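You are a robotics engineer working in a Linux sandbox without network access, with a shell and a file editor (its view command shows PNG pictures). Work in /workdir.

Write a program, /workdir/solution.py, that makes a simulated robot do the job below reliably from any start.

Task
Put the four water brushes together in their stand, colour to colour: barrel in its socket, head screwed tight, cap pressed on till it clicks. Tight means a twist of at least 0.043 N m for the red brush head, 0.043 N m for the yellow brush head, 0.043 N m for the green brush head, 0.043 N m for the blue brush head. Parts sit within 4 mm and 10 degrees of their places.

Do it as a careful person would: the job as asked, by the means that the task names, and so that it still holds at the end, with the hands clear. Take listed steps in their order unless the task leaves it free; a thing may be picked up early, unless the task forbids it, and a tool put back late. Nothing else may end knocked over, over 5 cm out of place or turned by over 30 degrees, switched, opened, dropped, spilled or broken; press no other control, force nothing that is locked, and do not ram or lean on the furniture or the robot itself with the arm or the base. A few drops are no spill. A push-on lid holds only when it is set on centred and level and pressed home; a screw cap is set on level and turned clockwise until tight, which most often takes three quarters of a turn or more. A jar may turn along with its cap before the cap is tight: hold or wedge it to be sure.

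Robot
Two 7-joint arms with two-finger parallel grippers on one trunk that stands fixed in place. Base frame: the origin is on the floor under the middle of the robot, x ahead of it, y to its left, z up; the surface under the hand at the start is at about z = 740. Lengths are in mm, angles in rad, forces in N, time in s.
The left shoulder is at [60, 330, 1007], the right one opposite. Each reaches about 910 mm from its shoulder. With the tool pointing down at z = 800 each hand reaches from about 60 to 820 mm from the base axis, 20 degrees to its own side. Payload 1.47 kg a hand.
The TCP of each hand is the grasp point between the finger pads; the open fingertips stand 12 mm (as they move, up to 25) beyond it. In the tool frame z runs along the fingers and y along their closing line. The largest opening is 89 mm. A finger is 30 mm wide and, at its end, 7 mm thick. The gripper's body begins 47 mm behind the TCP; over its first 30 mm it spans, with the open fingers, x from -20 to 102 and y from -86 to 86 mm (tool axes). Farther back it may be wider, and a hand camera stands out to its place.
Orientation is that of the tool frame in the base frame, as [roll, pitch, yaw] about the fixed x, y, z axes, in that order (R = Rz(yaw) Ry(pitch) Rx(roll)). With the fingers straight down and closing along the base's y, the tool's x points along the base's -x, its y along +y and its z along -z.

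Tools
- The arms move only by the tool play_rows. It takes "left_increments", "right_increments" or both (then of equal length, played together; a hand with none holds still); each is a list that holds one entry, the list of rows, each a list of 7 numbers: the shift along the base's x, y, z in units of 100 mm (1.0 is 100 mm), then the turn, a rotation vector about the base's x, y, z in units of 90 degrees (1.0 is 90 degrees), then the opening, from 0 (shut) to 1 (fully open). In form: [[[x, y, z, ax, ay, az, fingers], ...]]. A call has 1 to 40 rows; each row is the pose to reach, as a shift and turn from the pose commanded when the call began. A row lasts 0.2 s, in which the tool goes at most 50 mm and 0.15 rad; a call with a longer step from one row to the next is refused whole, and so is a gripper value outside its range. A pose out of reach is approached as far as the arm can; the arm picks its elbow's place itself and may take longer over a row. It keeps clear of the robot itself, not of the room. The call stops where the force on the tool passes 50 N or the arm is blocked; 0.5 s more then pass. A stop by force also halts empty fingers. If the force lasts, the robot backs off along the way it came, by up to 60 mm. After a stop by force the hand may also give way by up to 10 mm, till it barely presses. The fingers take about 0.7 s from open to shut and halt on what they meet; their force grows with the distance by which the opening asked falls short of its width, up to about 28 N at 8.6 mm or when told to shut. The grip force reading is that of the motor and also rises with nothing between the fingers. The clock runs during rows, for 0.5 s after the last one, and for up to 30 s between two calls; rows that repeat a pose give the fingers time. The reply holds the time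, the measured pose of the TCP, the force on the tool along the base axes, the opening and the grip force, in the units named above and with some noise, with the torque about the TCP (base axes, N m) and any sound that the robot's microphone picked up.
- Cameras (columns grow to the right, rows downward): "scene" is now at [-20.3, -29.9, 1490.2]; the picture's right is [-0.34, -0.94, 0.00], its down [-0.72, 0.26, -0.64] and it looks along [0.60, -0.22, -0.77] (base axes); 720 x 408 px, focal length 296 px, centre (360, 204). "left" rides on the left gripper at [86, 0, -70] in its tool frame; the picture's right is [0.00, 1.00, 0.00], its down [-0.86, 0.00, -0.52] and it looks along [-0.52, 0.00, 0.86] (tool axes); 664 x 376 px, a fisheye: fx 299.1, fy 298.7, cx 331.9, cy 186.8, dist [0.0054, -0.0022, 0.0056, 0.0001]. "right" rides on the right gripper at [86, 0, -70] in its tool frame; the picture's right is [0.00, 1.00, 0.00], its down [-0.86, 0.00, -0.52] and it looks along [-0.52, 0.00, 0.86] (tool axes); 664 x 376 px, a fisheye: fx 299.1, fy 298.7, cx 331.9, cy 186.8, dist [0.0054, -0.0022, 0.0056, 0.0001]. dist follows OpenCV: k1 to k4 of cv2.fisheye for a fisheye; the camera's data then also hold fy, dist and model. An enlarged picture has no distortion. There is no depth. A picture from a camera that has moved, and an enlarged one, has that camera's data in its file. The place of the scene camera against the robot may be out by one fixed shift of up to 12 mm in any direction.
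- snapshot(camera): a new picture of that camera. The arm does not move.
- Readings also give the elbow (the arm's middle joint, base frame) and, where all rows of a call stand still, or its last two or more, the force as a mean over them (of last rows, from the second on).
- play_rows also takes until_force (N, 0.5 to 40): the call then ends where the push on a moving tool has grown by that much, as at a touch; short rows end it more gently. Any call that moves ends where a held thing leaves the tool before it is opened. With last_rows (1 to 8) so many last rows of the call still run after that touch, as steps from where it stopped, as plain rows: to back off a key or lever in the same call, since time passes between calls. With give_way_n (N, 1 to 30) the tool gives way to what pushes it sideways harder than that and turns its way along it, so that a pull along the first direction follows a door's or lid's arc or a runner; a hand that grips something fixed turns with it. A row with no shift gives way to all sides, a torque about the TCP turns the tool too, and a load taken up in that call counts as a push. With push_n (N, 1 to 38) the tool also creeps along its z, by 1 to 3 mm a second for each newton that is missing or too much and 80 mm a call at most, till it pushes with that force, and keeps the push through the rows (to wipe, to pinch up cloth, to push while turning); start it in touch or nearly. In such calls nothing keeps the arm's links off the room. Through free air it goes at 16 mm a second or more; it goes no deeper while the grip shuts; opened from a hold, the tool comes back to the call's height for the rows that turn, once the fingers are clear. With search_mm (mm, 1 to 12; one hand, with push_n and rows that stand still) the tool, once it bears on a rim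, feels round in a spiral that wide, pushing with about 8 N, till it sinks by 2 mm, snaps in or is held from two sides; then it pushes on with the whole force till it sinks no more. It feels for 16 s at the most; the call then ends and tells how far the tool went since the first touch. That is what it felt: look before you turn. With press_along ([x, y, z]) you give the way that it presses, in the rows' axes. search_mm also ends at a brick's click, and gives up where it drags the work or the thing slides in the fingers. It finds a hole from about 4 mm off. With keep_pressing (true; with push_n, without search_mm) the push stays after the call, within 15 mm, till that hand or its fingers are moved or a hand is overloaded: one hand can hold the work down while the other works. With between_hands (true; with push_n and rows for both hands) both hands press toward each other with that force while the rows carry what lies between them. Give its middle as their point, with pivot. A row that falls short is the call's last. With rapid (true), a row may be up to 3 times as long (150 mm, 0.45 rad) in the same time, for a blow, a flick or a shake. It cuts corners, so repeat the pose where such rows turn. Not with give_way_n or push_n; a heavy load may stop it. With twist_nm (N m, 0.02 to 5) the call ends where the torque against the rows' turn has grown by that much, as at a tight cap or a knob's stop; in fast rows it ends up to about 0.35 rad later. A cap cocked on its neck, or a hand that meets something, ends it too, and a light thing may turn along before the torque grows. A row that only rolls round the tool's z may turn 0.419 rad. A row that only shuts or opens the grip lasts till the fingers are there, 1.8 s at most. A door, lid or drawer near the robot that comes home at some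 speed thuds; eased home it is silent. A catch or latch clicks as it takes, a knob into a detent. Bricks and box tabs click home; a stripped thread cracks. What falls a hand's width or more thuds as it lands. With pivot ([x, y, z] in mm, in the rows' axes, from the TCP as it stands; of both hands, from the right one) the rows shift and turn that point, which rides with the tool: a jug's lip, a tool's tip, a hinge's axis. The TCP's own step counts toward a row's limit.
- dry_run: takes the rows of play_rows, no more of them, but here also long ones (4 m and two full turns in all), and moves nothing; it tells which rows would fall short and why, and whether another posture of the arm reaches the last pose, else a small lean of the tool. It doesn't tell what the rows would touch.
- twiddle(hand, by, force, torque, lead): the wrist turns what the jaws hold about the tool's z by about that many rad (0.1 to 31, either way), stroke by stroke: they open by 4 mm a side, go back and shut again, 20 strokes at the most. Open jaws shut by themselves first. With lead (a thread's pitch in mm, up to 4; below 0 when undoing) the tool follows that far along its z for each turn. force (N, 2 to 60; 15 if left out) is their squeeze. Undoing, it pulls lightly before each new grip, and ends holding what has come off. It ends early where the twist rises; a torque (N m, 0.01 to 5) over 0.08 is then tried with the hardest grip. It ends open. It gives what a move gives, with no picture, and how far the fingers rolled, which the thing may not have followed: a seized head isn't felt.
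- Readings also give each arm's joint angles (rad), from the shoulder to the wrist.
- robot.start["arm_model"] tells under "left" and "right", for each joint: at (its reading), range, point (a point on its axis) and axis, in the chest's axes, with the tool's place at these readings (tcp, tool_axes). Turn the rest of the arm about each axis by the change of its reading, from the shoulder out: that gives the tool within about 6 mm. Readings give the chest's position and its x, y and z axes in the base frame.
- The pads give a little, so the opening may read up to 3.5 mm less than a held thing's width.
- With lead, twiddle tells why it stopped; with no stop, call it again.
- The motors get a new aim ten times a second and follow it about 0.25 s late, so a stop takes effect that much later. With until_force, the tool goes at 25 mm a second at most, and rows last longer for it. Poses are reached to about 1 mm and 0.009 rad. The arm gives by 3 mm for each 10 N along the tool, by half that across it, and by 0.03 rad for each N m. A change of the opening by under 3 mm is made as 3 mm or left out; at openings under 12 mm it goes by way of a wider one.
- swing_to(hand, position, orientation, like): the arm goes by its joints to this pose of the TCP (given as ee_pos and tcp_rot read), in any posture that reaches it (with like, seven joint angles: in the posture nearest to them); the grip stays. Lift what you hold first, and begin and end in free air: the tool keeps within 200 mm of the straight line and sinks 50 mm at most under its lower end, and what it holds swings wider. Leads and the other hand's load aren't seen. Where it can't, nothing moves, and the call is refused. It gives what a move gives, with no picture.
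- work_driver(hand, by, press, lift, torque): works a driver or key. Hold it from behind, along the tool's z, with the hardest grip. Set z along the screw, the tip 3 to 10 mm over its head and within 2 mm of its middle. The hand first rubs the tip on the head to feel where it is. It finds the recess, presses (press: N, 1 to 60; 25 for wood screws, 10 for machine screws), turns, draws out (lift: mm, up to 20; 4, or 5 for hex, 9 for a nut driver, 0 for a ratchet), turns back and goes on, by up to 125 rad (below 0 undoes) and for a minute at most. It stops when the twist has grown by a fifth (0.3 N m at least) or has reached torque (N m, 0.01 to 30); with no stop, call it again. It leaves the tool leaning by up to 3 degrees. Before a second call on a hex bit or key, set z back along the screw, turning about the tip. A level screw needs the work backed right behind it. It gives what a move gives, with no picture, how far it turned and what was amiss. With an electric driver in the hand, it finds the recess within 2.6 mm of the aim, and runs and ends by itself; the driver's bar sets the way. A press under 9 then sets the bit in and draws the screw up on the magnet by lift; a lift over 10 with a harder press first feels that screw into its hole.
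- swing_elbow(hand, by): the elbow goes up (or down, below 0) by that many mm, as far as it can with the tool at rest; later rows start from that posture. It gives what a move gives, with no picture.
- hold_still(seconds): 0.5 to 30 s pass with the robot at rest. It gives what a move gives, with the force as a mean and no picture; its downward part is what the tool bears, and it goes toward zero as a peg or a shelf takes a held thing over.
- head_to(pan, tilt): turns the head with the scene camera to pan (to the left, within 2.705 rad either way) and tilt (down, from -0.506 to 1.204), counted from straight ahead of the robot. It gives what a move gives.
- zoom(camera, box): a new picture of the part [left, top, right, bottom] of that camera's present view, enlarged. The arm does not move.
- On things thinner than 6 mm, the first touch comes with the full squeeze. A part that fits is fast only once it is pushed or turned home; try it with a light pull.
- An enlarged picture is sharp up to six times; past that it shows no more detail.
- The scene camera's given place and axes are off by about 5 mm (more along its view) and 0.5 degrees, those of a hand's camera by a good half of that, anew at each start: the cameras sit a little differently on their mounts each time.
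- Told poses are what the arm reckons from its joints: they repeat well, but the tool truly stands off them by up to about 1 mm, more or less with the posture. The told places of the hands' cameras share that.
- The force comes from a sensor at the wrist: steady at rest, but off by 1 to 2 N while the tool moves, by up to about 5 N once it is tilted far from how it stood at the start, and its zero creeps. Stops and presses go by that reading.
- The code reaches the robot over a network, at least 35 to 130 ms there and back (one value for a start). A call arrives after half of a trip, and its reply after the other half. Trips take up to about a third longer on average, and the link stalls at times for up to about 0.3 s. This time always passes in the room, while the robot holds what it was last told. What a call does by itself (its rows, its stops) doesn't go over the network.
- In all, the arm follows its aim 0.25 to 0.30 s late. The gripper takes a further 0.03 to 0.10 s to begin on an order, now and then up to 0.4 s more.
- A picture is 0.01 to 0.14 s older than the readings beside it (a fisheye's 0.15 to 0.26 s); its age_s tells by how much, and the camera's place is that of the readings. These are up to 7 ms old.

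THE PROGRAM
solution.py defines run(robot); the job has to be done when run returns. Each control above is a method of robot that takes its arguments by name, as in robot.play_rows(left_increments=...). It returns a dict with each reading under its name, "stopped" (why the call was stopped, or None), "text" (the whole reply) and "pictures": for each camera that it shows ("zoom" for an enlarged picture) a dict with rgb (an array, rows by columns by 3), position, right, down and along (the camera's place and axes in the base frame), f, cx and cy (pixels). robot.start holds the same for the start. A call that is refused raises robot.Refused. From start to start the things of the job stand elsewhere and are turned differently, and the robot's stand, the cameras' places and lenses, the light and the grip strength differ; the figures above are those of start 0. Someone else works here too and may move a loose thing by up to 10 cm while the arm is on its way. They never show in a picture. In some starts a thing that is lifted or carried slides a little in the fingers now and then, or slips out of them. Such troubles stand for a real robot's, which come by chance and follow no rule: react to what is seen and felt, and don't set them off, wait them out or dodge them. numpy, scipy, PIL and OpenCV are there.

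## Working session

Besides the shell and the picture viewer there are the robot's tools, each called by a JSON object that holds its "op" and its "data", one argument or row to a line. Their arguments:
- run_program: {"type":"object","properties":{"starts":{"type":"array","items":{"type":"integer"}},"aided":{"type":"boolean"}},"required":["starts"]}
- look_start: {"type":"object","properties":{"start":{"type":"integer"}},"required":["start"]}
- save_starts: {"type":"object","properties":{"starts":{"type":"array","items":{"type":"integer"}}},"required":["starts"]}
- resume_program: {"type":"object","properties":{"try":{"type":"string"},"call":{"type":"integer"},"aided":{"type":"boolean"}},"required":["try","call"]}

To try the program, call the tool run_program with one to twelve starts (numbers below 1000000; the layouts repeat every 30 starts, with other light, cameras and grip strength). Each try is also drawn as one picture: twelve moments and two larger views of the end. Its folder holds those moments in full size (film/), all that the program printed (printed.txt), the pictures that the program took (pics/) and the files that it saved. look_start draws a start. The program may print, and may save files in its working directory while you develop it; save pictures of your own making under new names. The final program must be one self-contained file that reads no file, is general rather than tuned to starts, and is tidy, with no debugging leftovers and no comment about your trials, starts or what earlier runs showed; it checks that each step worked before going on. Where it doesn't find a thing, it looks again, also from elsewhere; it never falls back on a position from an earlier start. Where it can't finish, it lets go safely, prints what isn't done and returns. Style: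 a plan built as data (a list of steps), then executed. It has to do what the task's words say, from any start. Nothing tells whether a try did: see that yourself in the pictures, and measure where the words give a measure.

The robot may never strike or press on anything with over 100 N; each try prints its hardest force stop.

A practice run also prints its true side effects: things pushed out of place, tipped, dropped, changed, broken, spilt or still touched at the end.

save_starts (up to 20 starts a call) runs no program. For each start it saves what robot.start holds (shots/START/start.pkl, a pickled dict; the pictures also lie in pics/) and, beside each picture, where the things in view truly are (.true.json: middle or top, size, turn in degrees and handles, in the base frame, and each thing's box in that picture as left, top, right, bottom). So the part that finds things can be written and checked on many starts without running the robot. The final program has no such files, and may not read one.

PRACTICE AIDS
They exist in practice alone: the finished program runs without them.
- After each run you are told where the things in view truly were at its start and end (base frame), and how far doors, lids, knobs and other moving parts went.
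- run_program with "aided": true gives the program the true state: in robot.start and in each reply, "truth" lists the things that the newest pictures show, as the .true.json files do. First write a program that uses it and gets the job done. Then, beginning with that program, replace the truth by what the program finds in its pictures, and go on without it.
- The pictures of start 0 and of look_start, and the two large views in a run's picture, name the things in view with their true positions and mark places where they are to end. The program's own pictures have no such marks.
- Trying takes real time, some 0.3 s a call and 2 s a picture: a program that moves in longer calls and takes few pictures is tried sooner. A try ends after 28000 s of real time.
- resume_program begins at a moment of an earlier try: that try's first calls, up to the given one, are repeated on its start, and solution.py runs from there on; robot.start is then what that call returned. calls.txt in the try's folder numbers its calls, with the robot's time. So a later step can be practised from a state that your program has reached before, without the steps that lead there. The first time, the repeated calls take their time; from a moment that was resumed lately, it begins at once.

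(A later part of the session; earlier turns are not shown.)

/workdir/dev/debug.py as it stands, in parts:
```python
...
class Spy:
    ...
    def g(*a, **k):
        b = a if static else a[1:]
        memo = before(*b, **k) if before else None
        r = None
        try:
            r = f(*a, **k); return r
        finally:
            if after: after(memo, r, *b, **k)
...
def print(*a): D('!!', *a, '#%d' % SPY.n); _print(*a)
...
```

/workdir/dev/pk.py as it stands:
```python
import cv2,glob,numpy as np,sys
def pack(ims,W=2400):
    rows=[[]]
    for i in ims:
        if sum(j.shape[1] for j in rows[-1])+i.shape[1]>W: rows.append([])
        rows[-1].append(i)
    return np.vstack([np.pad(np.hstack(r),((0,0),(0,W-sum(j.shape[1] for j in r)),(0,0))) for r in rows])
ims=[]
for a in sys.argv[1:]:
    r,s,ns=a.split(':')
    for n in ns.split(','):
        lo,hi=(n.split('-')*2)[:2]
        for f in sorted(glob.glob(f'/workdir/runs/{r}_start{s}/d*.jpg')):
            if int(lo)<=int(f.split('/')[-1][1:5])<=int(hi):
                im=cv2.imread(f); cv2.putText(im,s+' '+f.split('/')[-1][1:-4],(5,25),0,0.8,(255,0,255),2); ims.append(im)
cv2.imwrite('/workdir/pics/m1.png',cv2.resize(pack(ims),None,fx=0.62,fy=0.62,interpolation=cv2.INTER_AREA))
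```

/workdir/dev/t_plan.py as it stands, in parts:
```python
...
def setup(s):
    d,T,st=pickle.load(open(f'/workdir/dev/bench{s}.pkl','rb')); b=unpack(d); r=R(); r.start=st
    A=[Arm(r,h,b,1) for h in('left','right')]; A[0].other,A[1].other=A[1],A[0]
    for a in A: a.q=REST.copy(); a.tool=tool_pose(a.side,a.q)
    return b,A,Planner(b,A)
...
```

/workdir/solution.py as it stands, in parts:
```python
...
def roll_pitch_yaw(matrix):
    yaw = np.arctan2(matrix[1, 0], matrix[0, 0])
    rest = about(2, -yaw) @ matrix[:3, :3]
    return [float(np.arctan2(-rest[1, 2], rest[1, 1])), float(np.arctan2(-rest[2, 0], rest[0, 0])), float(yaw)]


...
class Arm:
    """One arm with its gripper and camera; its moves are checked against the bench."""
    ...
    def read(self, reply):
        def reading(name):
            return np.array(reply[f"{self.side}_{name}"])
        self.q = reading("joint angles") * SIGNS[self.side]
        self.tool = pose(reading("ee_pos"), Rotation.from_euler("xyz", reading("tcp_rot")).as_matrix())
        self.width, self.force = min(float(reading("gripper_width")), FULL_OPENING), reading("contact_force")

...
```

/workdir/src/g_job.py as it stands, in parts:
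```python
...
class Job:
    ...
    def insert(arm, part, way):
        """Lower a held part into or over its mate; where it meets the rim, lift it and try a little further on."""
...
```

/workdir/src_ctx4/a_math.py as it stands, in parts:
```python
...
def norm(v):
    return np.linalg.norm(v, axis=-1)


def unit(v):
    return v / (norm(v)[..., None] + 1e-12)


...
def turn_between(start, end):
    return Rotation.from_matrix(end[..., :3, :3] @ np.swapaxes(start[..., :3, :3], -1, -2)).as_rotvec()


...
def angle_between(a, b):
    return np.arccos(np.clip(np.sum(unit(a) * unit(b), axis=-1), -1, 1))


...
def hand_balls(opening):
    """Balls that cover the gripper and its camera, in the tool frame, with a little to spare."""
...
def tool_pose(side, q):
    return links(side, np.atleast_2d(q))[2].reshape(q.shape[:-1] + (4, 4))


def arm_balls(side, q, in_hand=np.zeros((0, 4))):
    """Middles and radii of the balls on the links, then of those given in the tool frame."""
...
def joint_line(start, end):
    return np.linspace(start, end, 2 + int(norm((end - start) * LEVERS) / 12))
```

```bash
cd /workdir && cat > dev/t_sw2.py <<'EOF'
import sys; sys.path.insert(0,'/workdir/dev')
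from t_sw import *
rows=[];seen=[]
for s in S:
    if not s[5]: continue
    side=s[0]; q=s[2][side=='right']; key=np.r_[q,s[3]]
    if any(norm(key-k)<0.3 for k in seen): continue
    seen.append(key)
    line=joint_line(q,s[3]); T=tool_pose(side,line); P=T[:,:3,3]
    hb=hand_balls(20); M,R=arm_balls(side,line,hb)
    tot=norm(turn_between(T[0],T[-1])); sp=turn_between(T[0],T[-1]); 
    ideal=Rotation.from_rotvec(np.linspace(0,1,len(T))[:,None]*sp).as_matrix()@T[0,:3,:3]
    dev=norm(Rotation.from_matrix(T[:,:3,:3]@np.swapaxes(ideal,1,2)).as_rotvec()).max()
    g0=T[0,2,:3]; tilt=np.arccos(np.clip(T[:,2,:3]@g0,-1,1))
    rows.append((s[1],*P[0],*P[-1],P[:,2].min(),(M[...,2]-R).min(),T[0,2,2],T[-1,2,2],T[:,2,2].max(),tot,dev,tilt[-1],tilt.max(),np.abs(line[:,5]).min(), q[5]*s[3][5]<0))
rows=np.array(rows); names='ok x0 y0 z0 x1 y1 z1 zmin lowest tz0 tz1 tzmax turn dev tiltend tiltmax minq6 cross'.split()
print(len(rows),rows[:,0].sum())
for i,n in enumerate(names[1:],1): print(n.ljust(8),np.percentile(rows[rows[:,0]==1,i],[0,5,25,50,75,95,100]),np.percentile(rows[rows[:,0]==0,i],[0,5,25,50,75,95,100]))
np.save('/tmp/rows.npy',rows)
EOF
OMP_NUM_THREADS=1 python3 dev/t_sw2.py 032
```

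```text
255 198.0
x0       [261.21 330.25 451.84 533.55 604.51 716.19 795.23] [331.16 362.84 482.1  519.98 618.61 654.69 669.  ]
y0       [-541.17 -455.2  -252.54 -126.3   -20.99   81.57  323.75] [-498.03 -453.32 -118.72  -87.82   40.82   63.38   63.38]
z0       [ 819.33  837.99  840.46  857.12  947.21 1068.54 1097.88] [ 838.3   839.29  925.84  952.41  986.39 1084.15 1090.39]
x1       [277.04 317.27 444.64 491.72 567.55 641.25 749.02] [252.92 289.79 329.79 444.57 554.55 743.29 794.45]
y1       [-347.55 -255.72 -152.62  -60.88    5.8   110.47  324.12] [-326.79 -230.46 -140.   -108.23  -60.      0.45  131.73]
z1       [ 819.48  847.56  905.57  956.5   983.56 1068.64 1098.14] [ 833.11  848.25  848.81  917.91  978.32 1044.47 1097.59]
zmin     [ 816.23  832.07  839.77  854.45  917.52  987.31 1081.28] [ 824.41  837.24  848.25  855.46  925.84  954.32 1023.51]
lowest   [784.07 801.17 811.3  824.61 887.65 939.   939.  ] [792.35 806.39 819.29 826.49 893.52 926.16 939.  ]
tz0      [-1.   -0.98 -0.91 -0.82 -0.69 -0.46  0.26] [-0.96 -0.82 -0.71 -0.57 -0.57 -0.46 -0.24]
tz1      [-1.   -1.   -0.97 -0.95 -0.81 -0.56  0.26] [-1.   -0.91 -0.91 -0.81 -0.71 -0.54  0.55]
tzmax    [-1.   -0.97 -0.91 -0.81 -0.65 -0.4   0.26] [-0.73 -0.71 -0.61 -0.57 -0.49 -0.33  0.55]
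turn     [0.12 0.41 0.8  1.13 1.64 2.2  3.14] [0.36 0.49 0.93 1.18 1.56 2.71 3.02]
dev      [0.   0.01 0.03 0.07 0.13 0.23 0.5 ] [0.02 0.06 0.13 0.21 0.27 0.4  0.45]
tiltend  [0.02 0.14 0.35 0.57 0.81 1.22 1.79] [0.17 0.27 0.65 0.95 1.06 1.48 2.  ]
tiltmax  [0.02 0.14 0.35 0.57 0.81 1.24 1.79] [0.17 0.34 0.65 0.95 1.06 1.53 2.  ]
minq6    [0.   0.04 0.67 0.99 1.33 1.86 2.1 ] [0.   0.   0.   0.01 0.3  0.42 2.08]
cross    [0. 0. 0. 0. 0. 0. 1.] [0. 0. 0. 1. 1. 1. 1.]
```

```bash
cd /workdir && cat >> dev/t_sw2.py <<'EOF'
c=lambda n:rows[:,names.index(n)]
ex=np.arccos(-c('tzmax'))-np.arccos(-np.maximum(c('tz0'),c('tz1')))
print('excess',np.percentile(ex[c('ok')==1],[50,75,90,95,100]),np.percentile(ex[c('ok')==0],[0,5,25,50,75]))
for r,e in zip(rows,ex):
    if r[0]==1 and r[-2]<0.35: print('ok ',r[1:].round(2),round(e,2))
print()
for r,e in zip(rows,ex):
    if r[0]==0 and r[-2]>0.2: print('ref',r[1:].round(2),round(e,2))
EOF
OMP_NUM_THREADS=1 python3 dev/t_sw2.py 032 | tail -n +19 | sed 's/  */ /g' | cut -c1-150
```

```text
excess [0. 0. 0. 0.02 0.11] [0. 0. 0. 0.01 0.07]
ok [ 735.12 -348.76 846.14 470.97 -209.27 959.04 846.14 817.06 -0.89 -0.96 -0.89 1.47 0.12 0.76 0.76 0.29 0. ] 0.0
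ok [ 425.7 -258.55 840.28 546.25 -253.91 935.22 840.28 811.2 -0.88 -0.6 -0.6 0.49 0.02 0.48 0.48 0.02 0. ] 0.0
ok [ 546.75 -254.67 935.96 596.91 -108.46 905.27 891.73 859.65 -0.6 -0.92 -0.6 2.02 0.12 1.18 1.18 0.02 0. ] 0.0
ok [ 608.75 -214.97 840.74 659.65 -296.62 952.84 840.74 813.36 -0.62 -0.73 -0.62 0.17 0.02 0.16 0.16 0.04 0. ] 0.0
ok [ 659.27 -297.66 952.48 483.89 -48.45 1016.82 947.24 916.11 -0.73 -0.98 -0.73 1.93 0.06 0.98 0.98 0.01 1. ] 0.0
ok [446.46 79.44 839. 411.75 49.85 906.5 839. 811.48 -0.64 -0.76 -0.64 1.11 0.07 0.87 0.87 0.3 0. ] 0.0
ok [ 667.92 -170.2 847.4 317.53 6.35 1024.88 847.4 818.36 -0.83 -0.98 -0.83 1.68 0.2 0.79 0.79 0.15 0. ] 0.0
ok [ 493.44 -541.17 841.96 404.89 -167.08 1012.61 838.21 807.98 -0.88 -0.97 -0.88 1.7 0.28 0.73 0.78 0.02 0. ] 0.0
ok [618.61 63.38 952.41 524.78 -8.35 897.16 894.31 863.1 -0.61 -0.75 -0.61 0.36 0.07 0.3 0.3 0. 1. ] 0.0
ok [524.14 -8.33 896.66 277.04 38.22 844.81 842.75 810.92 -0.75 -0.88 -0.75 1.04 0.06 0.6 0.6 0.26 0. ] 0.0
ok [746.31 25.2 842.33 657.21 -22.91 924.94 842.33 811.24 -0.72 -0.9 -0.72 1.25 0.13 0.92 0.92 0.3 0. ] 0.0
ok [ 555.06 -535.28 839.2 520.25 -347.55 853.56 839.2 810.9 -0.71 -0.96 -0.71 1.48 0.12 0.66 0.66 0. 1. ] 0.0
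ok [ 652.48 -209.23 839.28 592.7 -7.2 953.42 839.28 810.32 -0.91 -0.87 -0.87 0.95 0.02 0.24 0.24 0.23 0. ] 0.0
ok [371.08 -59.78 840.17 315.81 169.06 927.62 830.91 800.34 -0.82 -0.66 -0.66 1.78 0.16 0.27 0.3 0. 1. ] 0.0
ok [ 316.32 169.57 928.23 485.58 -173.52 1015.03 928.23 898.99 -0.66 -0.97 -0.66 1.54 0.33 1.07 1.07 0.28 0. ] 0.0
ok [ 640.29 -87.82 925.84 616.3 -112.57 964.68 920.2 889.62 -0.74 -0.75 -0.74 2.6 0.1 1.45 1.45 0.28 0. ] 0.0
ok [ 616.49 -111.34 964.35 508.89 -1.49 941.05 941.05 893.36 -0.75 -0.62 -0.59 2.56 0.01 1.45 1.45 0. 1. ] 0.03
ok [507.82 -0.98 940.47 513.14 27.54 986.64 940.47 892.57 -0.62 -0.57 -0.57 1.87 0.09 1.5 1.5 0.07 0. ] 0.0
ok [513.96 27.15 986.39 481.91 44.77 961.26 961.26 929.72 -0.57 -0.57 -0.54 0.51 0.03 0.45 0.45 0.3 0. ] 0.03
ok [ 331.16 -160.66 839.54 369.19 -155.61 905.15 839.54 811.3 -0.71 -0.96 -0.71 1.73 0.04 0.86 0.86 0.13 0. ] 0.0
ok [ 669. -127.93 1006.18 654.66 -93.57 1055.45 1006.18 939. -0.67 -0.51 -0.51 0.62 0.03 0.6 0.6 0.18 0. ] 0.0
ok [ 654.69 -93.33 1055.09 594.48 -150.27 1090.97 1055.09 939. -0.51 -0.45 -0.45 0.19 0.03 0.14 0.14 0.05 0. ] 0.01
ok [ 595.12 -150.96 1090.39 329.78 -140. 848.25 848.25 819.29 -0.46 -0.91 -0.46 1.37 0.2 1.06 1.06 0. 1. ] 0.0
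ok [ 713.67 -226. 848.45 583.17 -57.17 857.91 838.58 806.76 -0.75 -0.9 -0.75 1.33 0.05 0.69 0.69 0.19 0. ] 0.0
ok [ 588.2 43.84 1023.51 546.07 40.89 911.52 911.52 882.31 -0.59 -0.72 -0.59 0.38 0.01 0.27 0.27 0.33 0. ] 0.0
ok [ 449.73 -118.72 946.41 444.61 4.17 984.55 944.4 914.34 -0.57 -0.78 -0.57 0.82 0.08 0.8 0.8 0.01 1. ] 0.0
ok [ 745.27 -401.92 838.01 499.1 157.67 1032.24 837.77 808.75 -0.82 -0.95 -0.82 2.42 0.27 0.56 0.56 0.27 0. ] 0.0

ref [ 519.98 -348.33 853.19 309.5 -89.5 849.81 833.02 802.64 -0.96 -0.71 -0.71 2.11 0.2 0.66 0.66 0.43 0. ] 0.0
ref [ 454.38 -498.03 855.46 252.92 -216.51 1097.59 855.46 826.49 -0.82 0.55 0.55 1.92 0.14 1.85 1.85 2.08 0. ] 0.0
ref [ 513.96 27.15 986.39 437.46 -104.68 900.1 900.1 869. -0.57 -0.75 -0.56 1.31 0.07 0.8 0.8 0.3 0. ] 0.0
ref [ 513.96 27.15 986.39 329.79 -140. 848.81 848.81 819.85 -0.57 -0.91 -0.55 1.85 0.2 0.96 0.96 0.3 0. ] 0.02
ref [ 513.96 27.15 986.39 329.79 -140. 848.81 848.81 819.85 -0.57 -0.91 -0.48 1.85 0.4 0.96 1.04 0.3 0. ] 0.1
ref [ 513.96 27.15 986.39 445.97 -124.91 916.39 916.39 884.9 -0.57 -0.73 -0.55 1.28 0.06 0.75 0.75 0.3 0. ] 0.02
ref [ 513.96 27.15 986.39 444.57 -108.23 927.35 927.35 896.4 -0.57 -0.72 -0.54 1.3 0.09 0.81 0.81 0.3 0. ] 0.04
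ref [513.96 27.15 986.39 364.18 92.54 913.17 913.17 879.88 -0.57 -0.72 -0.56 2.17 0.02 1.36 1.36 0.3 0. ] 0.01
ref [ 513.96 27.15 986.39 349.79 -160. 848.81 848.81 819.85 -0.57 -0.91 -0.57 1.85 0.13 0.96 0.96 0.3 0. ] 0.0
ref [ 513.96 27.15 986.39 349.79 -160. 848.81 848.81 819.85 -0.57 -0.91 -0.53 1.85 0.27 0.96 0.97 0.3 0. ] 0.04
ref [482.1 44.29 960.36 388.79 -56.87 863.71 863.71 834.33 -0.57 -0.83 -0.57 0.92 0.1 0.65 0.65 0.42 0. ] 0.0
ref [ 482.1 44.29 960.36 484.58 -128.43 923.27 923.27 893.36 -0.57 -0.67 -0.49 0.98 0.13 0.49 0.49 0.42 0. ] 0.09
ref [ 482.1 44.29 960.36 483.73 -114.54 937.12 937.12 908.02 -0.57 -0.65 -0.47 0.99 0.15 0.55 0.55 0.42 0. ] 0.12
ref [482.1 44.29 960.36 484.62 -82.48 973.43 960.36 928.81 -0.57 -0.51 -0.3 1.15 0.28 0.84 0.84 0.42 0. ] 0.23
ref [482.1 44.29 960.36 483.13 -92.87 952.81 952.81 925.49 -0.57 -0.6 -0.42 1.02 0.19 0.65 0.65 0.42 0. ] 0.17
ref [ 538.43 -99.23 1023.48 349.79 -160. 848.81 848.81 819.85 -0.46 -0.91 -0.46 0.87 0.09 0.71 0.71 0.41 0. ] 0.0
ref [ 527.63 -26.54 1042.61 349.42 -10.76 962.06 948.07 916.59 -0.24 -1. -0.23 2.7 0.39 1.42 1.48 0.9 0. ] 0.01
ref [ 339.52 -139.56 840.07 349.81 -326.79 871.13 840.07 811.07 -0.82 -0.73 -0.73 0.63 0.05 0.17 0.17 0.37 0. ] 0.0
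```

```bash
cd /workdir && cat > dev/exp_sw.py <<'EOF'

def run(robot):
    np.set_printoptions(precision=2, suppress=True, linewidth=200)
    r = Arm(robot, 'right', None, 1.0)
    print('q', r.q, r.tool[:3, 3], r.width)
    def go(q, like=True):
        T = tool_pose('right', q)
        try:
            rep = robot.swing_to(hand='right', position=T[:3, 3].tolist(), orientation=roll_pitch_yaw(T), **({'like': q.tolist()} if like else {}))
            r.read(rep); print('  ok', r.q, r.tool[:3, 3], 't', rep['time']); return True
        except robot.Refused as e:
            print('  REF', q, T[:3, 3], e); return False
    q0 = r.q.copy()
    for goal in ([1.62, 0.14, -0.37, 2.35, 2.49, -0.62, -1.35], [0.37, 0.19, 0.64, 1.92, 2.09, -0.51, -0.63]):
        goal = np.array(goal)
        print('whole'); 
        if go(goal): go(q0)
        for n in (2, 5):
            print('pieces', n)
            done = [q0]
            for q in np.linspace(q0, goal, n + 1)[1:]:
                if not go(q): break
                done.append(q)
            else:
                print('back whole')
                if go(q0): break
            for q in done[-2::-1]: go(q)
            if len(done) == n + 1: break
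EOF
cat src/*.py dev/exp_sw.py > solution.py
```

```text
(no output)
```

{"op": "resume_program", "data": {
  "try": "032_start5",
  "call": 38,
  "aided": true
}}

```text
start 5: the program ran to its end; ended at 108 s after 26 calls; force stops 0; side effects: red barrel is still touched; picture: runs/033_start5/film.png
truly, at the start (base frame, mm): brush stand middle [471.0, -31.0, 760.0], turned 124.0 degrees; red brush barrel middle [558.0, -345.0, 764.0], turned -89.0 degrees; yellow brush barrel middle [557.0, -241.0, 764.0], turned -89.0 degrees; green brush barrel middle [559.0, -397.0, 764.0], turned -89.0 degrees; blue brush barrel middle [557.0, -293.0, 764.0], turned -89.0 degrees; red brush head middle [729.0, 41.0, 748.0], turned 176.0 degrees; red brush cap middle [503.0, -463.0, 747.0], turned -168.0 degrees; yellow brush head middle [603.0, -140.0, 748.0], turned -56.0 degrees; yellow brush cap middle [666.0, -442.0, 748.0], turned -67.0 degrees; green brush head middle [707.0, -224.0, 758.0], turned -17.0 degrees; green brush cap middle [579.0, -503.0, 747.0], turned 24.0 degrees; blue brush head middle [420.0, -226.0, 748.0], turned -130.0 degrees; blue brush cap middle [695.0, -391.0, 756.0], turned -97.0 degrees; barrel board middle [556.0, -319.0, 748.0], turned -89.0 degrees; peg board middle [685.0, -198.0, 749.0], turned -90.0 degrees; stamp frame middle [555.0, 273.0, 774.0], turned -90.0 degrees
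truly, at the end (base frame, mm): brush stand middle [471.0, -31.0, 760.0], turned 124.0 degrees; red brush barrel middle [558.0, -347.0, 833.0], turned -89.0 degrees; yellow brush barrel middle [557.0, -241.0, 764.0], turned -89.0 degrees; green brush barrel middle [559.0, -397.0, 764.0], turned -89.0 degrees; blue brush barrel middle [557.0, -293.0, 764.0], turned -89.0 degrees; red brush head middle [729.0, 41.0, 748.0], turned 176.0 degrees; red brush cap middle [503.0, -463.0, 747.0], turned -168.0 degrees; yellow brush head middle [603.0, -140.0, 748.0], turned -56.0 degrees; yellow brush cap middle [666.0, -442.0, 748.0], turned -67.0 degrees; green brush head middle [707.0, -224.0, 758.0], turned -17.0 degrees; green brush cap middle [579.0, -503.0, 747.0], turned 24.0 degrees; blue brush head middle [420.0, -226.0, 748.0], turned -130.0 degrees; blue brush cap middle [695.0, -391.0, 756.0], turned -97.0 degrees; barrel board middle [556.0, -319.0, 748.0], turned -89.0 degrees; peg board middle [685.0, -198.0, 749.0], turned -90.0 degrees; water brush leaflet middle [874.0, -138.0, 873.0], turned -92.0 degrees
q [-2.35 -1.09  1.83  1.47  0.83  1.76  2.56] [ 564.2 -347.   855.8] 20.1
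whole
  REF [ 1.62  0.14 -0.37  2.35  2.49 -0.62 -1.35] [288.72 -58.81 850.29] it found no way there; nothing moved
pieces 2
  ok [-0.32 -0.46  0.7   1.91  1.64  0.54  0.61] [ 512.2    5.8 1360.1] t 70.2
  REF [ 1.62  0.14 -0.37  2.35  2.49 -0.62 -1.35] [288.72 -58.81 850.29] it found no way there; nothing moved
  ok [-2.35 -1.11  1.8   1.47  0.85  1.77  2.55] [ 563.6 -347.9  855.8] t 73.6
pieces 5
  ok [-1.55 -0.82  1.4   1.65  1.13  1.26  1.78] [ 620.   -73.3 1100.1] t 75.3
  ok [-0.75 -0.59  0.95  1.82  1.48  0.79  1.  ] [ 524.5   23.3 1334.1] t 77.0
  ok [ 0.02 -0.35  0.52  2.    1.82  0.33  0.22] [ 524.    -0.6 1306.2] t 79.1
  ok [ 0.76 -0.12  0.12  2.18  2.14 -0.13 -0.54] [ 469.1   28.3 1050.5] t 81.4
  REF [ 1.62  0.14 -0.37  2.35  2.49 -0.62 -1.35] [288.72 -58.81 850.29] it found no way there; nothing moved
  ok [ 0.03 -0.35  0.51  2.    1.82  0.33  0.22] [ 524.    -0.5 1307.6] t 83.7
  ok [-0.71 -0.56  0.94  1.82  1.45  0.76  1.  ] [ 524.5   23.9 1333.1] t 85.5
  ok [-1.55 -0.82  1.41  1.65  1.13  1.26  1.79] [ 619.9  -73.5 1099.4] t 87.4
  ok [-2.35 -1.1   1.82  1.47  0.83  1.77  2.56] [ 563.5 -347.1  855.3] t 89.2
whole
  REF [ 0.37  0.19  0.64  1.92  2.09 -0.51 -0.63] [ 491.76   41.7  1006.  ] it found no way there; nothing moved
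pieces 2
  ok [-0.96 -0.41  1.23  1.7   1.42  0.58  0.97] [ 588.7   20.2 1326.5] t 92.0
  REF [ 0.37  0.19  0.64  1.92  2.09 -0.51 -0.63] [ 491.76   41.7  1006.  ] it found no way there; nothing moved
  ok [-2.35 -1.11  1.81  1.47  0.84  1.77  2.55] [ 563.6 -347.1  854.6] t 94.8
pieces 5
  ok [-1.81 -0.83  1.6   1.56  1.06  1.3   1.93] [ 654.3 -125.7 1040.2] t 96.4
  ok [-1.26 -0.56  1.36  1.65  1.31  0.84  1.29] [ 614.     9.7 1257.3] t 97.9
  ok [-0.73 -0.33  1.12  1.74  1.59  0.4   0.65] [ 581.9   11.9 1347.3] t 99.4
  ok [-0.18 -0.07  0.88  1.82  1.88 -0.06 -0.03] [ 584.    14.7 1233. ] t 101.3
  REF [ 0.37  0.19  0.64  1.92  2.09 -0.51 -0.63] [ 491.76   41.7  1006.  ] it found no way there; nothing moved
  ok [-0.73 -0.33  1.12  1.74  1.59  0.4   0.64] [ 581.5   12.  1347. ] t 103.2
  ok [-1.25 -0.55  1.37  1.65  1.3   0.82  1.29] [ 613.7   10.3 1255.9] t 104.7
  ok [-1.81 -0.83  1.6   1.56  1.07  1.29  1.92] [ 655.  -126.2 1039.2] t 106.3
  ok [-2.35 -1.1   1.82  1.47  0.83  1.76  2.56] [ 563.7 -347.5  855.3] t 107.9
```

```bash
cd /workdir && cat > dev/t_sw3.py <<'EOF'
import sys; sys.path.insert(0,'/workdir/dev')
from t_sw import *
for s in S:
    q=s[2][s[0]=='right']
    if s[1] and (s[3][5]<-0.1 or q[5]<-0.1) and s[5]: print(s[0][0],int(s[5]),q,s[3],np.abs(s[4]-s[3]).max().round(2))
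print(sum(1 for s in S if s[1] and not s[5] and s[3][5]<-0.1), sum(1 for s in S if s[1] and not s[5] and s[3][5]*s[2][s[0]=='right'][5]<0))
EOF
OMP_NUM_THREADS=1 python3 dev/t_sw3.py 032 | sed 's/  */ /g'
```

```text
r 1 [ 0.38 0.43 -0.11 2.49 0.14 -0.68 0.02] [ 0.48 0.16 -0.4 2.28 0.13 -0.04 -0.13] 0.05
r 1 [ 1.24 0.5 -0.75 1.84 1.69 0.52 0.4 ] [ 0.55 0.28 0.27 2.06 1.96 -0.26 -0.06] 0.05
r 1 [ 0.53 0.28 0.3 2.08 1.91 -0.26 -0.01] [ 0.37 0.36 1.1 2.36 1.85 -0.71 -0.48] 0.01
r 1 [ 0.37 0.35 1.1 2.36 1.85 -0.7 -0.48] [-0.03 0.62 1.48 2.47 1.84 -1.11 -0.79] 0.03
r 1 [ 0.42 0.51 0.94 2.56 1.47 -1.15 -0.4 ] [-0.47 0.53 1.16 1.71 2.52 -1.16 0.85] 0.02
r 1 [ 1.1 0.38 0.23 2.58 1.45 -0.93 -0.26] [ 1.21 0.45 -0.32 2.31 0.1 -0.96 -0.12] 0.04
r 1 [ 1.18 0.45 -0.28 2.31 0.11 -0.96 -0.14] [ 1.35 0.56 -1.06 1.94 -1.74 -1. 0.07] 0.06
r 1 [ 1.31 0.53 -1. 1.94 -1.78 -0.96 0.08] [ 1.43 0.61 -1.41 1.78 -2.57 -1.02 0.16] 0.01
r 1 [ 0.39 0.34 0.85 2.42 1.74 -0.82 -0.78] [-0.36 0.59 1.4 2.27 0.43 0.28 -1.27] 0.0
r 1 [-1.07 -0.48 1.58 2.31 -1.3 -0.07 -1.55] [-1.13 -0.23 1.91 2.43 0.43 -0.31 -1.45] 0.08
r 1 [-1.12 -0.24 1.87 2.44 0.35 -0.3 -1.38] [-1.05 -0.4 1.67 2.49 -0.43 -0.41 -0.07] 0.02
r 1 [-1.06 -0.41 1.67 2.49 -0.45 -0.41 -0.05] [-0.76 -0.27 1.49 2.5 1. -0.43 -0.88] 0.07
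r 1 [-0.76 -0.29 1.47 2.52 0.93 -0.41 -0.81] [-0.83 -0.51 1.36 2.56 -0.49 -0.51 0.85] 0.05
r 1 [-0.82 -0.49 1.36 2.56 -0.46 -0.51 0.8 ] [-0.91 -0.76 1.24 2.6 -2.07 -0.63 2.67] 0.03
r 1 [-0.4 -0.72 1.27 2.75 -2.65 -0.13 -2.65] [-1.16 -0.78 1.28 2.32 -2.23 -0.97 -1.85] 0.02
r 1 [-1.18 -0.79 1.28 2.31 -2.21 -0.99 -1.87] [-1.74 -1. 1.43 1.86 -2.04 -1.47 -1.1 ] 0.04
r 1 [-0.87 -0.42 1.28 2.21 1.78 0.04 0.03] [-0.52 0.64 1.71 2.65 1.76 -1.06 -0.91] 0.02
r 1 [ 0.05 0.1 0.13 2.83 0.24 -0.59 -0.09] [ 0.05 0.13 0.74 2.54 0.49 -0.9 0.06] 0.04
r 1 [ 0.09 0.12 0.7 2.54 0.47 -0.9 0.08] [ 1.05 0.51 0.32 2.19 2.28 -1.19 -0.35] 0.03
r 1 [ 0.04 0.55 0.11 1.9 2.23 -0.9 -0.95] [ 0.3 0.26 0.44 1.54 2.38 -0.88 -0.48] 0.02
r 1 [ 0.32 0.25 0.42 1.54 2.39 -0.88 -0.49] [ 0.65 0.33 0.21 1.68 2.08 -0.41 -0.1 ] 0.01
r 1 [ 0.64 0.34 0.22 1.68 2.08 -0.41 -0.1 ] [ 0.61 0.39 0.28 1.9 1.87 -0.33 -0.17] 0.07
r 1 [ 0.34 0.39 0.6 1.75 2.13 -0.49 -0.53] [ 0.02 0.26 0.86 2.12 1.75 -0.8 -0.66] 0.03
r 1 [ 0.04 0.25 0.84 2.12 1.76 -0.79 -0.66] [ 0.15 -0.05 1.08 2.74 1.91 -0.56 -0.79] 0.05
r 1 [-0.17 0.07 1.38 2.75 1.74 -0.65 -0.66] [ 0.08 -0.09 0.9 2.72 1.24 -0.64 -0.43] 0.02
r 1 [ 0.1 -0.09 0.88 2.72 1.24 -0.65 -0.43] [-0.49 -0.41 1.08 2.37 1.22 0.65 -0.14] 0.05
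48 43
```

```bash
cd /workdir && python3 - <<'EOF'
s=open('dev/exp_sw.py').read()
i=s.index("    for goal in (")
s=s[:i].replace("print('  ok', r.q, r.tool[:3, 3], 't', rep['time']); return True","return True").replace("print('  REF', q, T[:3, 3], e); return False","return False")+'''    G = np.array([0.37, 0.19, 0.64, 1.92, 2.09, -0.51, -0.63])
    line = np.linspace(q0, G, 6)
    for q in line[1:5]: go(q)
    A = line[4]
    def test(tag, q, like=True):
        ok = go(q, like); T = tool_pose('right', q)
        print(tag, ok, r.q if ok else '', T[:3, 3], 'back', ok and go(A))
    test('nolike', G, False)
    for s in (0.25, 0.5, 0.75, 0.9, 1.0, 1.1): test(f'share {s}', A + (G - A) * s)
    for j in range(7):
        for d in (-0.5, 0.5): test(f'j{j} {d}', G + d * np.eye(7)[j])
'''
open('dev/exp_sw.py','w').write(s)
EOF
cat src/*.py dev/exp_sw.py > solution.py
```

```text
(no output)
```

{"op": "resume_program", "data": {
  "try": "032_start5",
  "call": 38,
  "aided": true
}}

```text
start 5: the program ran to its end; ended at 102 s after 35 calls; force stops 0; side effects: red barrel is still touched; picture: runs/034_start5/film.png
truly, at the start (base frame, mm): brush stand middle [471.0, -31.0, 760.0], turned 124.0 degrees; red brush barrel middle [558.0, -345.0, 764.0], turned -89.0 degrees; yellow brush barrel middle [557.0, -241.0, 764.0], turned -89.0 degrees; green brush barrel middle [559.0, -397.0, 764.0], turned -89.0 degrees; blue brush barrel middle [557.0, -293.0, 764.0], turned -89.0 degrees; red brush head middle [729.0, 41.0, 748.0], turned 176.0 degrees; red brush cap middle [503.0, -463.0, 747.0], turned -168.0 degrees; yellow brush head middle [603.0, -140.0, 748.0], turned -56.0 degrees; yellow brush cap middle [666.0, -442.0, 748.0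], turned -67.0 degrees; green brush head middle [707.0, -224.0, 758.0], turned -17.0 degrees; green brush cap middle [579.0, -503.0, 747.0], turned 24.0 degrees; blue brush head middle [420.0, -226.0, 748.0], turned -130.0 degrees; blue brush cap middle [695.0, -391.0, 756.0], turned -97.0 degrees; barrel board middle [556.0, -319.0, 748.0], turned -89.0 degrees; peg board middle [685.0, -198.0, 749.0], turned -90.0 degrees; stamp frame middle [555.0, 273.0, 774.0], turned -90.0 degrees
truly, at the end (base frame, mm): brush stand middle [471.0, -31.0, 760.0], turned 124.0 degrees; red brush barrel middle [602.0, 31.0, 1228.0], turned -9.0 degrees; yellow brush barrel middle [557.0, -241.0, 764.0], turned -89.0 degrees; green brush barrel middle [559.0, -397.0, 764.0], turned -89.0 degrees; blue brush barrel middle [557.0, -293.0, 764.0], turned -89.0 degrees; red brush head middle [729.0, 41.0, 748.0], turned 176.0 degrees; red brush cap middle [503.0, -463.0, 747.0], turned -168.0 degrees; yellow brush head middle [603.0, -140.0, 748.0], turned -56.0 degrees; yellow brush cap middle [666.0, -442.0, 748.0], turned -67.0 degrees; green brush head middle [707.0, -224.0, 758.0], turned -17.0 degrees; green brush cap middle [579.0, -503.0, 747.0], turned 24.0 degrees; blue brush head middle [420.0, -226.0, 748.0], turned -130.0 degrees; blue brush cap middle [695.0, -391.0, 756.0], turned -97.0 degrees; stamp frame middle [555.0, 273.0, 774.0], turned -90.0 degrees
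q [-2.35 -1.09  1.83  1.47  0.83  1.76  2.56] [ 564.2 -347.   855.8] 20.1
nolike True [ 0.15  0.23  0.89  1.94  1.99 -0.55 -0.56] [ 491.76   41.7  1006.  ] back True
share 0.25 True [ 0.04 -0.01  0.74  1.85  1.9  -0.16 -0.14] [ 573.93   23.16 1180.31] back True
share 0.5 True [ 0.09  0.05  0.78  1.92  1.84 -0.28 -0.17] [ 555.23   32.24 1122.62] back True
share 0.75 True [ 0.22  0.13  0.72  1.9   2.02 -0.4  -0.46] [ 527.59   39.23 1063.44] back True
share 0.9 False  [ 506.98   41.4  1028.57] back False
share 1.0 False  [ 491.76   41.7  1006.  ] back False
share 1.1 False  [475.51  40.97 984.19] back False
j0 -0.5 False  [ 617.11 -210.8  1006.  ] back False
j0 0.5 False  [ 260.7  203.2 1006. ] back False
j1 -0.5 True [ 0.41 -0.3   0.62  1.93  2.05 -0.52 -0.59] [ 430.92   18.11 1263.56] back True
j1 0.5 False  [430.03  17.76 748.69] back False
j2 -0.5 False  [ 616.1  -206.32 1000.96] back False
j2 0.5 True [ 0.36  0.2   1.15  1.92  2.09 -0.52 -0.63] [ 266.04  200.4  1035.44] back True
j3 -0.5 True [ 0.31  0.2   0.72  1.42  2.06 -0.52 -0.61] [ 553.92   86.97 1252.16] back False
j3 0.5 True [ 0.3   0.2   0.71  2.42  2.07 -0.52 -0.62] [ 376.43 -100.14  824.11] back False
j4 -0.5 True [ 0.37  0.2   0.64  1.92  1.59 -0.52 -0.63] [ 542.91   59.92 1080.87] back True
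j4 0.5 False  [415.15  52.77 955.39] back False
j5 -0.5 False  [ 479.06  -83.94 1026.09] back False
j5 0.5 True [ 0.39  0.19  0.62  1.92  2.08 -0.01 -0.62] [ 460.35  163.1  1031.07] back True
j6 -0.5 False  [ 491.76   41.7  1006.  ] back False
j6 0.5 False  [ 491.76   41.7  1006.  ] back False
```

```bash
cd /workdir && cat > dev/t_sw4.py <<'EOF'
import sys; sys.path.insert(0,'/workdir/dev')
from t_sw import *
q0=np.array([-2.35,-1.09,1.83,1.47,0.83,1.76,2.56]);G=np.array([0.37,0.19,0.64,1.92,2.09,-0.51,-0.63]);A=q0+(G-q0)*.8
E=np.eye(7)
P=[(A,np.array([0.15,0.23,0.89,1.94,1.99,-0.55,-0.56]),1)]+[(A,A+(G-A)*s,o) for s,o in zip((.25,.5,.75,.9,1,1.1),(1,1,1,0,0,0))]
P+=[(A,G+d*E[j],o) for (j,d),o in zip(itertools.product(range(7),(-.5,.5)),(0,0,1,0,0,1,1,1,1,0,0,1,0,0))]
P+=[(G+d*E[3],A,0) for d in(-.5,.5)]+[(G-.5*E[1],A,1),(G+.5*E[2],A,1),(G-.5*E[4],A,1),(G+.5*E[5],A,1)]
def F(a,b,side='right'):
    line=np.linspace(a,b,30); T=tool_pose(side,line); p=T[:,:3,3]; g=T[:,2,:3]
    u=unit(p[-1]-p[0]); d=p-p[0]; t=np.clip(d@u,0,norm(p[-1]-p[0])); 
    a0=angle_between(g,g[0]); a1=angle_between(g,g[-1]); tz=np.arccos(-g[:,2])
    sp=turn_between(T[0],T[-1]); ideal=Rotation.from_rotvec(np.linspace(0,1,30)[:,None]*sp).as_matrix()@T[0,:3,:3]
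    return dict(off=norm(d-t[:,None]*u).max(),detour=(a0+a1).max()-a0[-1],tiltend=a0[-1],tz0=tz[0],tz1=tz[-1],tzup=tz.max()-max(tz[0],tz[-1]),tzdn=min(tz[0],tz[-1])-tz.min(),
      dev=norm(Rotation.from_matrix(T[:,:3,:3]@np.swapaxes(ideal,1,2)).as_rotvec()).max(),gdev=angle_between(g,ideal[:,2]).max(),turn=norm(sp),dq=np.abs(b-a).max(),dist=norm(p[-1]-p[0]),
      mid=norm(p-np.linspace(p[0],p[-1],30)).max(),perp=np.abs(g@unit(np.cross(g[0],g[-1]))).max())
print(*F(A,G))
for a,b,o in sorted(P,key=lambda p:p[2]): print(o,np.array(list(F(a,b).values())))
L=[(F(s[2][s[0]=='right'],s[3],s[0]),s[1]) for s in S if s[5]]
o=np.array([l[1] for l in L])
for k in L[0][0]:
    v=np.array([l[0][k] for l in L]); print(k,'auc %.2f'%(v[o==0][:,None]>v[o==1]).mean(),end='; ')
EOF
OMP_NUM_THREADS=1 python3 dev/t_sw4.py 032 | sed 's/  */ /g'
```

```text
off detour tiltend tz0 tz1 tzup tzdn dev gdev turn dq dist mid perp
0 [ 12.51 0. 0.6 1.34 0.89 0. 0. 0.06 0.04 0.61 0.57 219.73 14.68 0.01]
0 [ 15.74 0. 0.69 1.34 0.83 0. 0. 0.07 0.05 0.7 0.64 246.07 17.91 0.01]
0 [ 19.39 0. 0.77 1.34 0.77 0. 0. 0.08 0.06 0.79 0.7 272.17 21.46 0.01]
0 [ 29. 0. 0.69 1.34 0.83 0. 0. 0.08 0.07 0.78 0.64 321.88 29.17 0.01]
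0 [ 43.86 0. 0.69 1.34 0.83 0. 0. 0.08 0.07 0.92 1.04 437.12 44.37 0.01]
0 [ 60.72 0. 1.02 1.34 0.34 0. 0. 0.13 0.09 1.06 0.76 507.83 62.54 0.02]
0 [ 29.29 0. 0.75 1.34 0.84 0. 0. 0.09 0.08 0.84 0.74 322.25 29.55 0.01]
0 [ 30.01 0. 0.72 1.34 0.63 0. 0. 0.1 0.08 0.72 0.75 326.7 34.55 0.04]
0 [ 30.34 0. 1.02 1.34 0.79 0. 0. 0.12 0.09 1.05 0.95 251.97 30.42 0.02]
0 [ 15.74 0.01 1.02 1.34 0.83 0. 0. 0.09 0.05 1.09 1.14 246.07 17.91 0.08]
0 [ 15.74 0.01 0.51 1.34 0.83 0. 0. 0.06 0.06 0.53 0.54 246.07 17.91 0.06]
0 [18.47 0.02 0.27 1.28 1.34 0.02 0. 0.05 0.05 0.27 0.64 80.07 18.52 0.05]
0 [ 57.17 0. 1.15 0.43 1.34 0. 0. 0.1 0.06 1.18 0.64 472.49 57.47 0.02]
1 [ 17.45 0. 0.69 1.34 0.82 0. 0. 0.06 0.04 0.7 0.57 248.07 17.74 0.01]
1 [ 0.82 0. 0.13 1.34 1.24 0. 0. 0. 0. 0.13 0.16 54.51 1.27 0. ]
1 [ 3.52 0. 0.29 1.34 1.12 0. 0. 0.02 0.01 0.29 0.32 115.41 4.83 0. ]
1 [ 8.41 0. 0.48 1.34 0.98 0. 0. 0.04 0.03 0.48 0.48 180.15 10.41 0. ]
1 [ 11.7 0. 0.58 1.34 1.32 0. 0. 0.03 0.03 0.58 0.64 155.97 11.95 0.02]
1 [ 42.93 0. 0.6 1.34 0.87 0. 0. 0.06 0.04 0.86 0.64 417.29 42.95 0.02]
1 [18.47 0.02 0.27 1.34 1.28 0.02 0. 0.05 0.05 0.27 0.64 80.07 18.52 0.05]
1 [ 57.17 0. 1.15 1.34 0.43 0. 0. 0.1 0.06 1.18 0.64 472.49 57.47 0.02]
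1 [ 8.55 0. 0.95 1.34 1.07 0. 0. 0.04 0.03 0.97 0.64 163.43 8.55 0.02]
1 [ 14.61 0. 0.33 1.34 1.07 0. 0. 0.02 0.02 0.59 0.64 278.8 16.36 0. ]
1 [ 11.7 0. 0.58 1.32 1.34 0. 0. 0.03 0.03 0.58 0.64 155.97 11.95 0.02]
1 [ 42.93 0. 0.6 0.87 1.34 0. 0. 0.06 0.04 0.86 0.64 417.29 42.95 0.02]
1 [ 8.55 0. 0.95 1.07 1.34 0. 0. 0.04 0.03 0.97 0.64 163.43 8.55 0.02]
1 [ 14.61 0. 0.33 1.07 1.34 0. 0. 0.02 0.02 0.59 0.64 278.8 16.36 0. ]
off auc 0.83; detour auc 0.80; tiltend auc 0.72; tz0 auc 0.80; tz1 auc 0.72; tzup auc 0.63; tzdn auc 0.02; dev auc 0.84; gdev auc 0.84; turn auc 0.55; dq auc 0.70; dist auc 0.65; mid auc 0.87; perp auc 0.80; /workdir/dev/t_sw4.py:11: RuntimeWarning: invalid value encountered in arccos
  a0=angle_between(g,g[0]); a1=angle_between(g,g[-1]); tz=np.arccos(-g[:,2])
```

```bash
cd /workdir && for s in 1 2 4 5 9; do echo "== $s"; grep -B4 "^!!.*\(missed\|met some\|not where\|badly\|no room\)" runs/032_start$s/debug.txt | grep -v "missing\|^--\|survey\|^set on\|yellow barrel\|REFUSED" | cut -c1-130 | head -24; done; python3 dev/pk.py 032:1:200-210 032:2:375-383,600-609,686-692 032:4:368-377 032:5:490-498 032:9:775-782
```

```text
== 1
  pick yellow head right (45, 0, 14, 0, 0) m4.5 cost 1.3  cpu 0.22
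  loose yellow head ag 0.88 moved [ 1.  -0.5 -0.4] err [ 0.5 -0.5  0.7] tilt 72/74
  pick yellow head right (45, 0, 14, 0, 0) m4.5 cost 1.6  cpu 0.30
!! set on the yellow head: the fingers met something above the yellow head #210
== 2
  pick blue head left (45, 0, -14, 0, 0) m4.5 cost 3.5  cpu 0.32
  loose blue head ag 0.85 moved [-0.7 -2.2  0.3] err [ 0.5 -1.6  0.2] tilt 94/93
  pick blue head left (38, 0, -14, 0, 0) m4.5 cost 3.9  cpu 0.47
!! set on the blue head: the fingers missed the blue head #383
  mounted green cap ag 0.91 seen 0.72 moved [ 0.9  0.1 -0. ] z 860.15 err [0.9 0.1 0.1] tilt 0/0
   #606 play_rows stopped in row 18 (right hand): the force on the tool change snap 
  pick blue cap None cpu 3.62
!! set on the blue cap: there is no room to take the blue cap #609
  pick blue cap right (25, 0, -14, 0, 1) m0.7 cost 7.9  cpu 1.26
  loose blue cap ag 0.93 moved [-0.4  3.8 -2.1] err [-0.5  0.2  0.5] tilt 90/90
  pick blue cap None cpu 3.38
!! set on the blue cap: there is no room to take the blue cap #637
  pick blue cap None cpu 3.26
!! set on the blue cap: there is no room to take the blue cap #660
  pick blue cap right (25, 1, 14, 0, 0) m0.7 cost 7.1 cpu 1.67
  loose blue cap ag 0.95 moved [-1.9  4.3 -2.1] err [-0.7  0.3  0.5] tilt 90/90
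  pick blue cap right (25, 0, -14, 0, 0) m0.7 cost 8.7  cpu 1.92
!! set on the blue cap: the fingers met something above the blue cap #692
  pick blue cap None cpu 3.29
!! set on the blue cap: there is no room to take the blue cap #714
  pick blue cap None cpu 3.49
!! set on the blue cap: there is no room to take the blue cap #737
== 4
  pick blue head right (25, 0, 0, 25, 0) m4.5 cost 3.7  cpu 1.19
  loose blue head ag 0.78 moved [-0.9 -0.7  0.1] err [ 0.9 -0.3  0.5] tilt 92/93
  pick blue head right (25, 0, 0, 45, 0) m4.5 cost 4.9  cpu 0.98
!! set on the blue head: the fingers missed the blue head #377
  pick green cap right (15, 0, 14, 0, 0) m0.7 cost 11.1  cpu 1.23
  stand ag 0.64 seen 0.81 moved [-1.9  0.2 -0.7] err [-2.6 -0.8]
  grip ag 0.63 0.64 base moved [-0.1  0.   0.6] turn [-0.   0.1  0. ] err [ 0.1 -0.4 -1.2] tilt 0/1
  mounted green head ag 0.91 seen 0.64 moved [ 1.  -0.6 -1.9] z 842.15 err [-0.1 -0.3 -1.4] tilt 0/0
!! set on the green cap: the green cap sits badly in the fingers #562
== 5
  pick green head right (45, 0, 0, 0, 1) m4.5 cost 0.8  cpu 1.65
  loose green head ag 0.87 moved [-1.2 -0.7  0.4] err [ 0.3  0.7 -0.3] tilt 87/86
  pick green head right (45, 0, 0, 0, 1) m4.5 cost 1.1  cpu 1.90
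!! set on the green head: the fingers met something above the green head #498
== 9
   #772 play_rows stopped in row 18 (right hand): the force on the tool change snap 
  pick blue cap right (15, 0, -14, 0, 1) m2 cost 6.5  cpu 1.67
  loose blue cap ag 0.00 moved [0. 0. 0.] err [ 65.1 -47.   -0.3] tilt 91/90
!! set on the blue cap: the blue cap is not where it was #782
```

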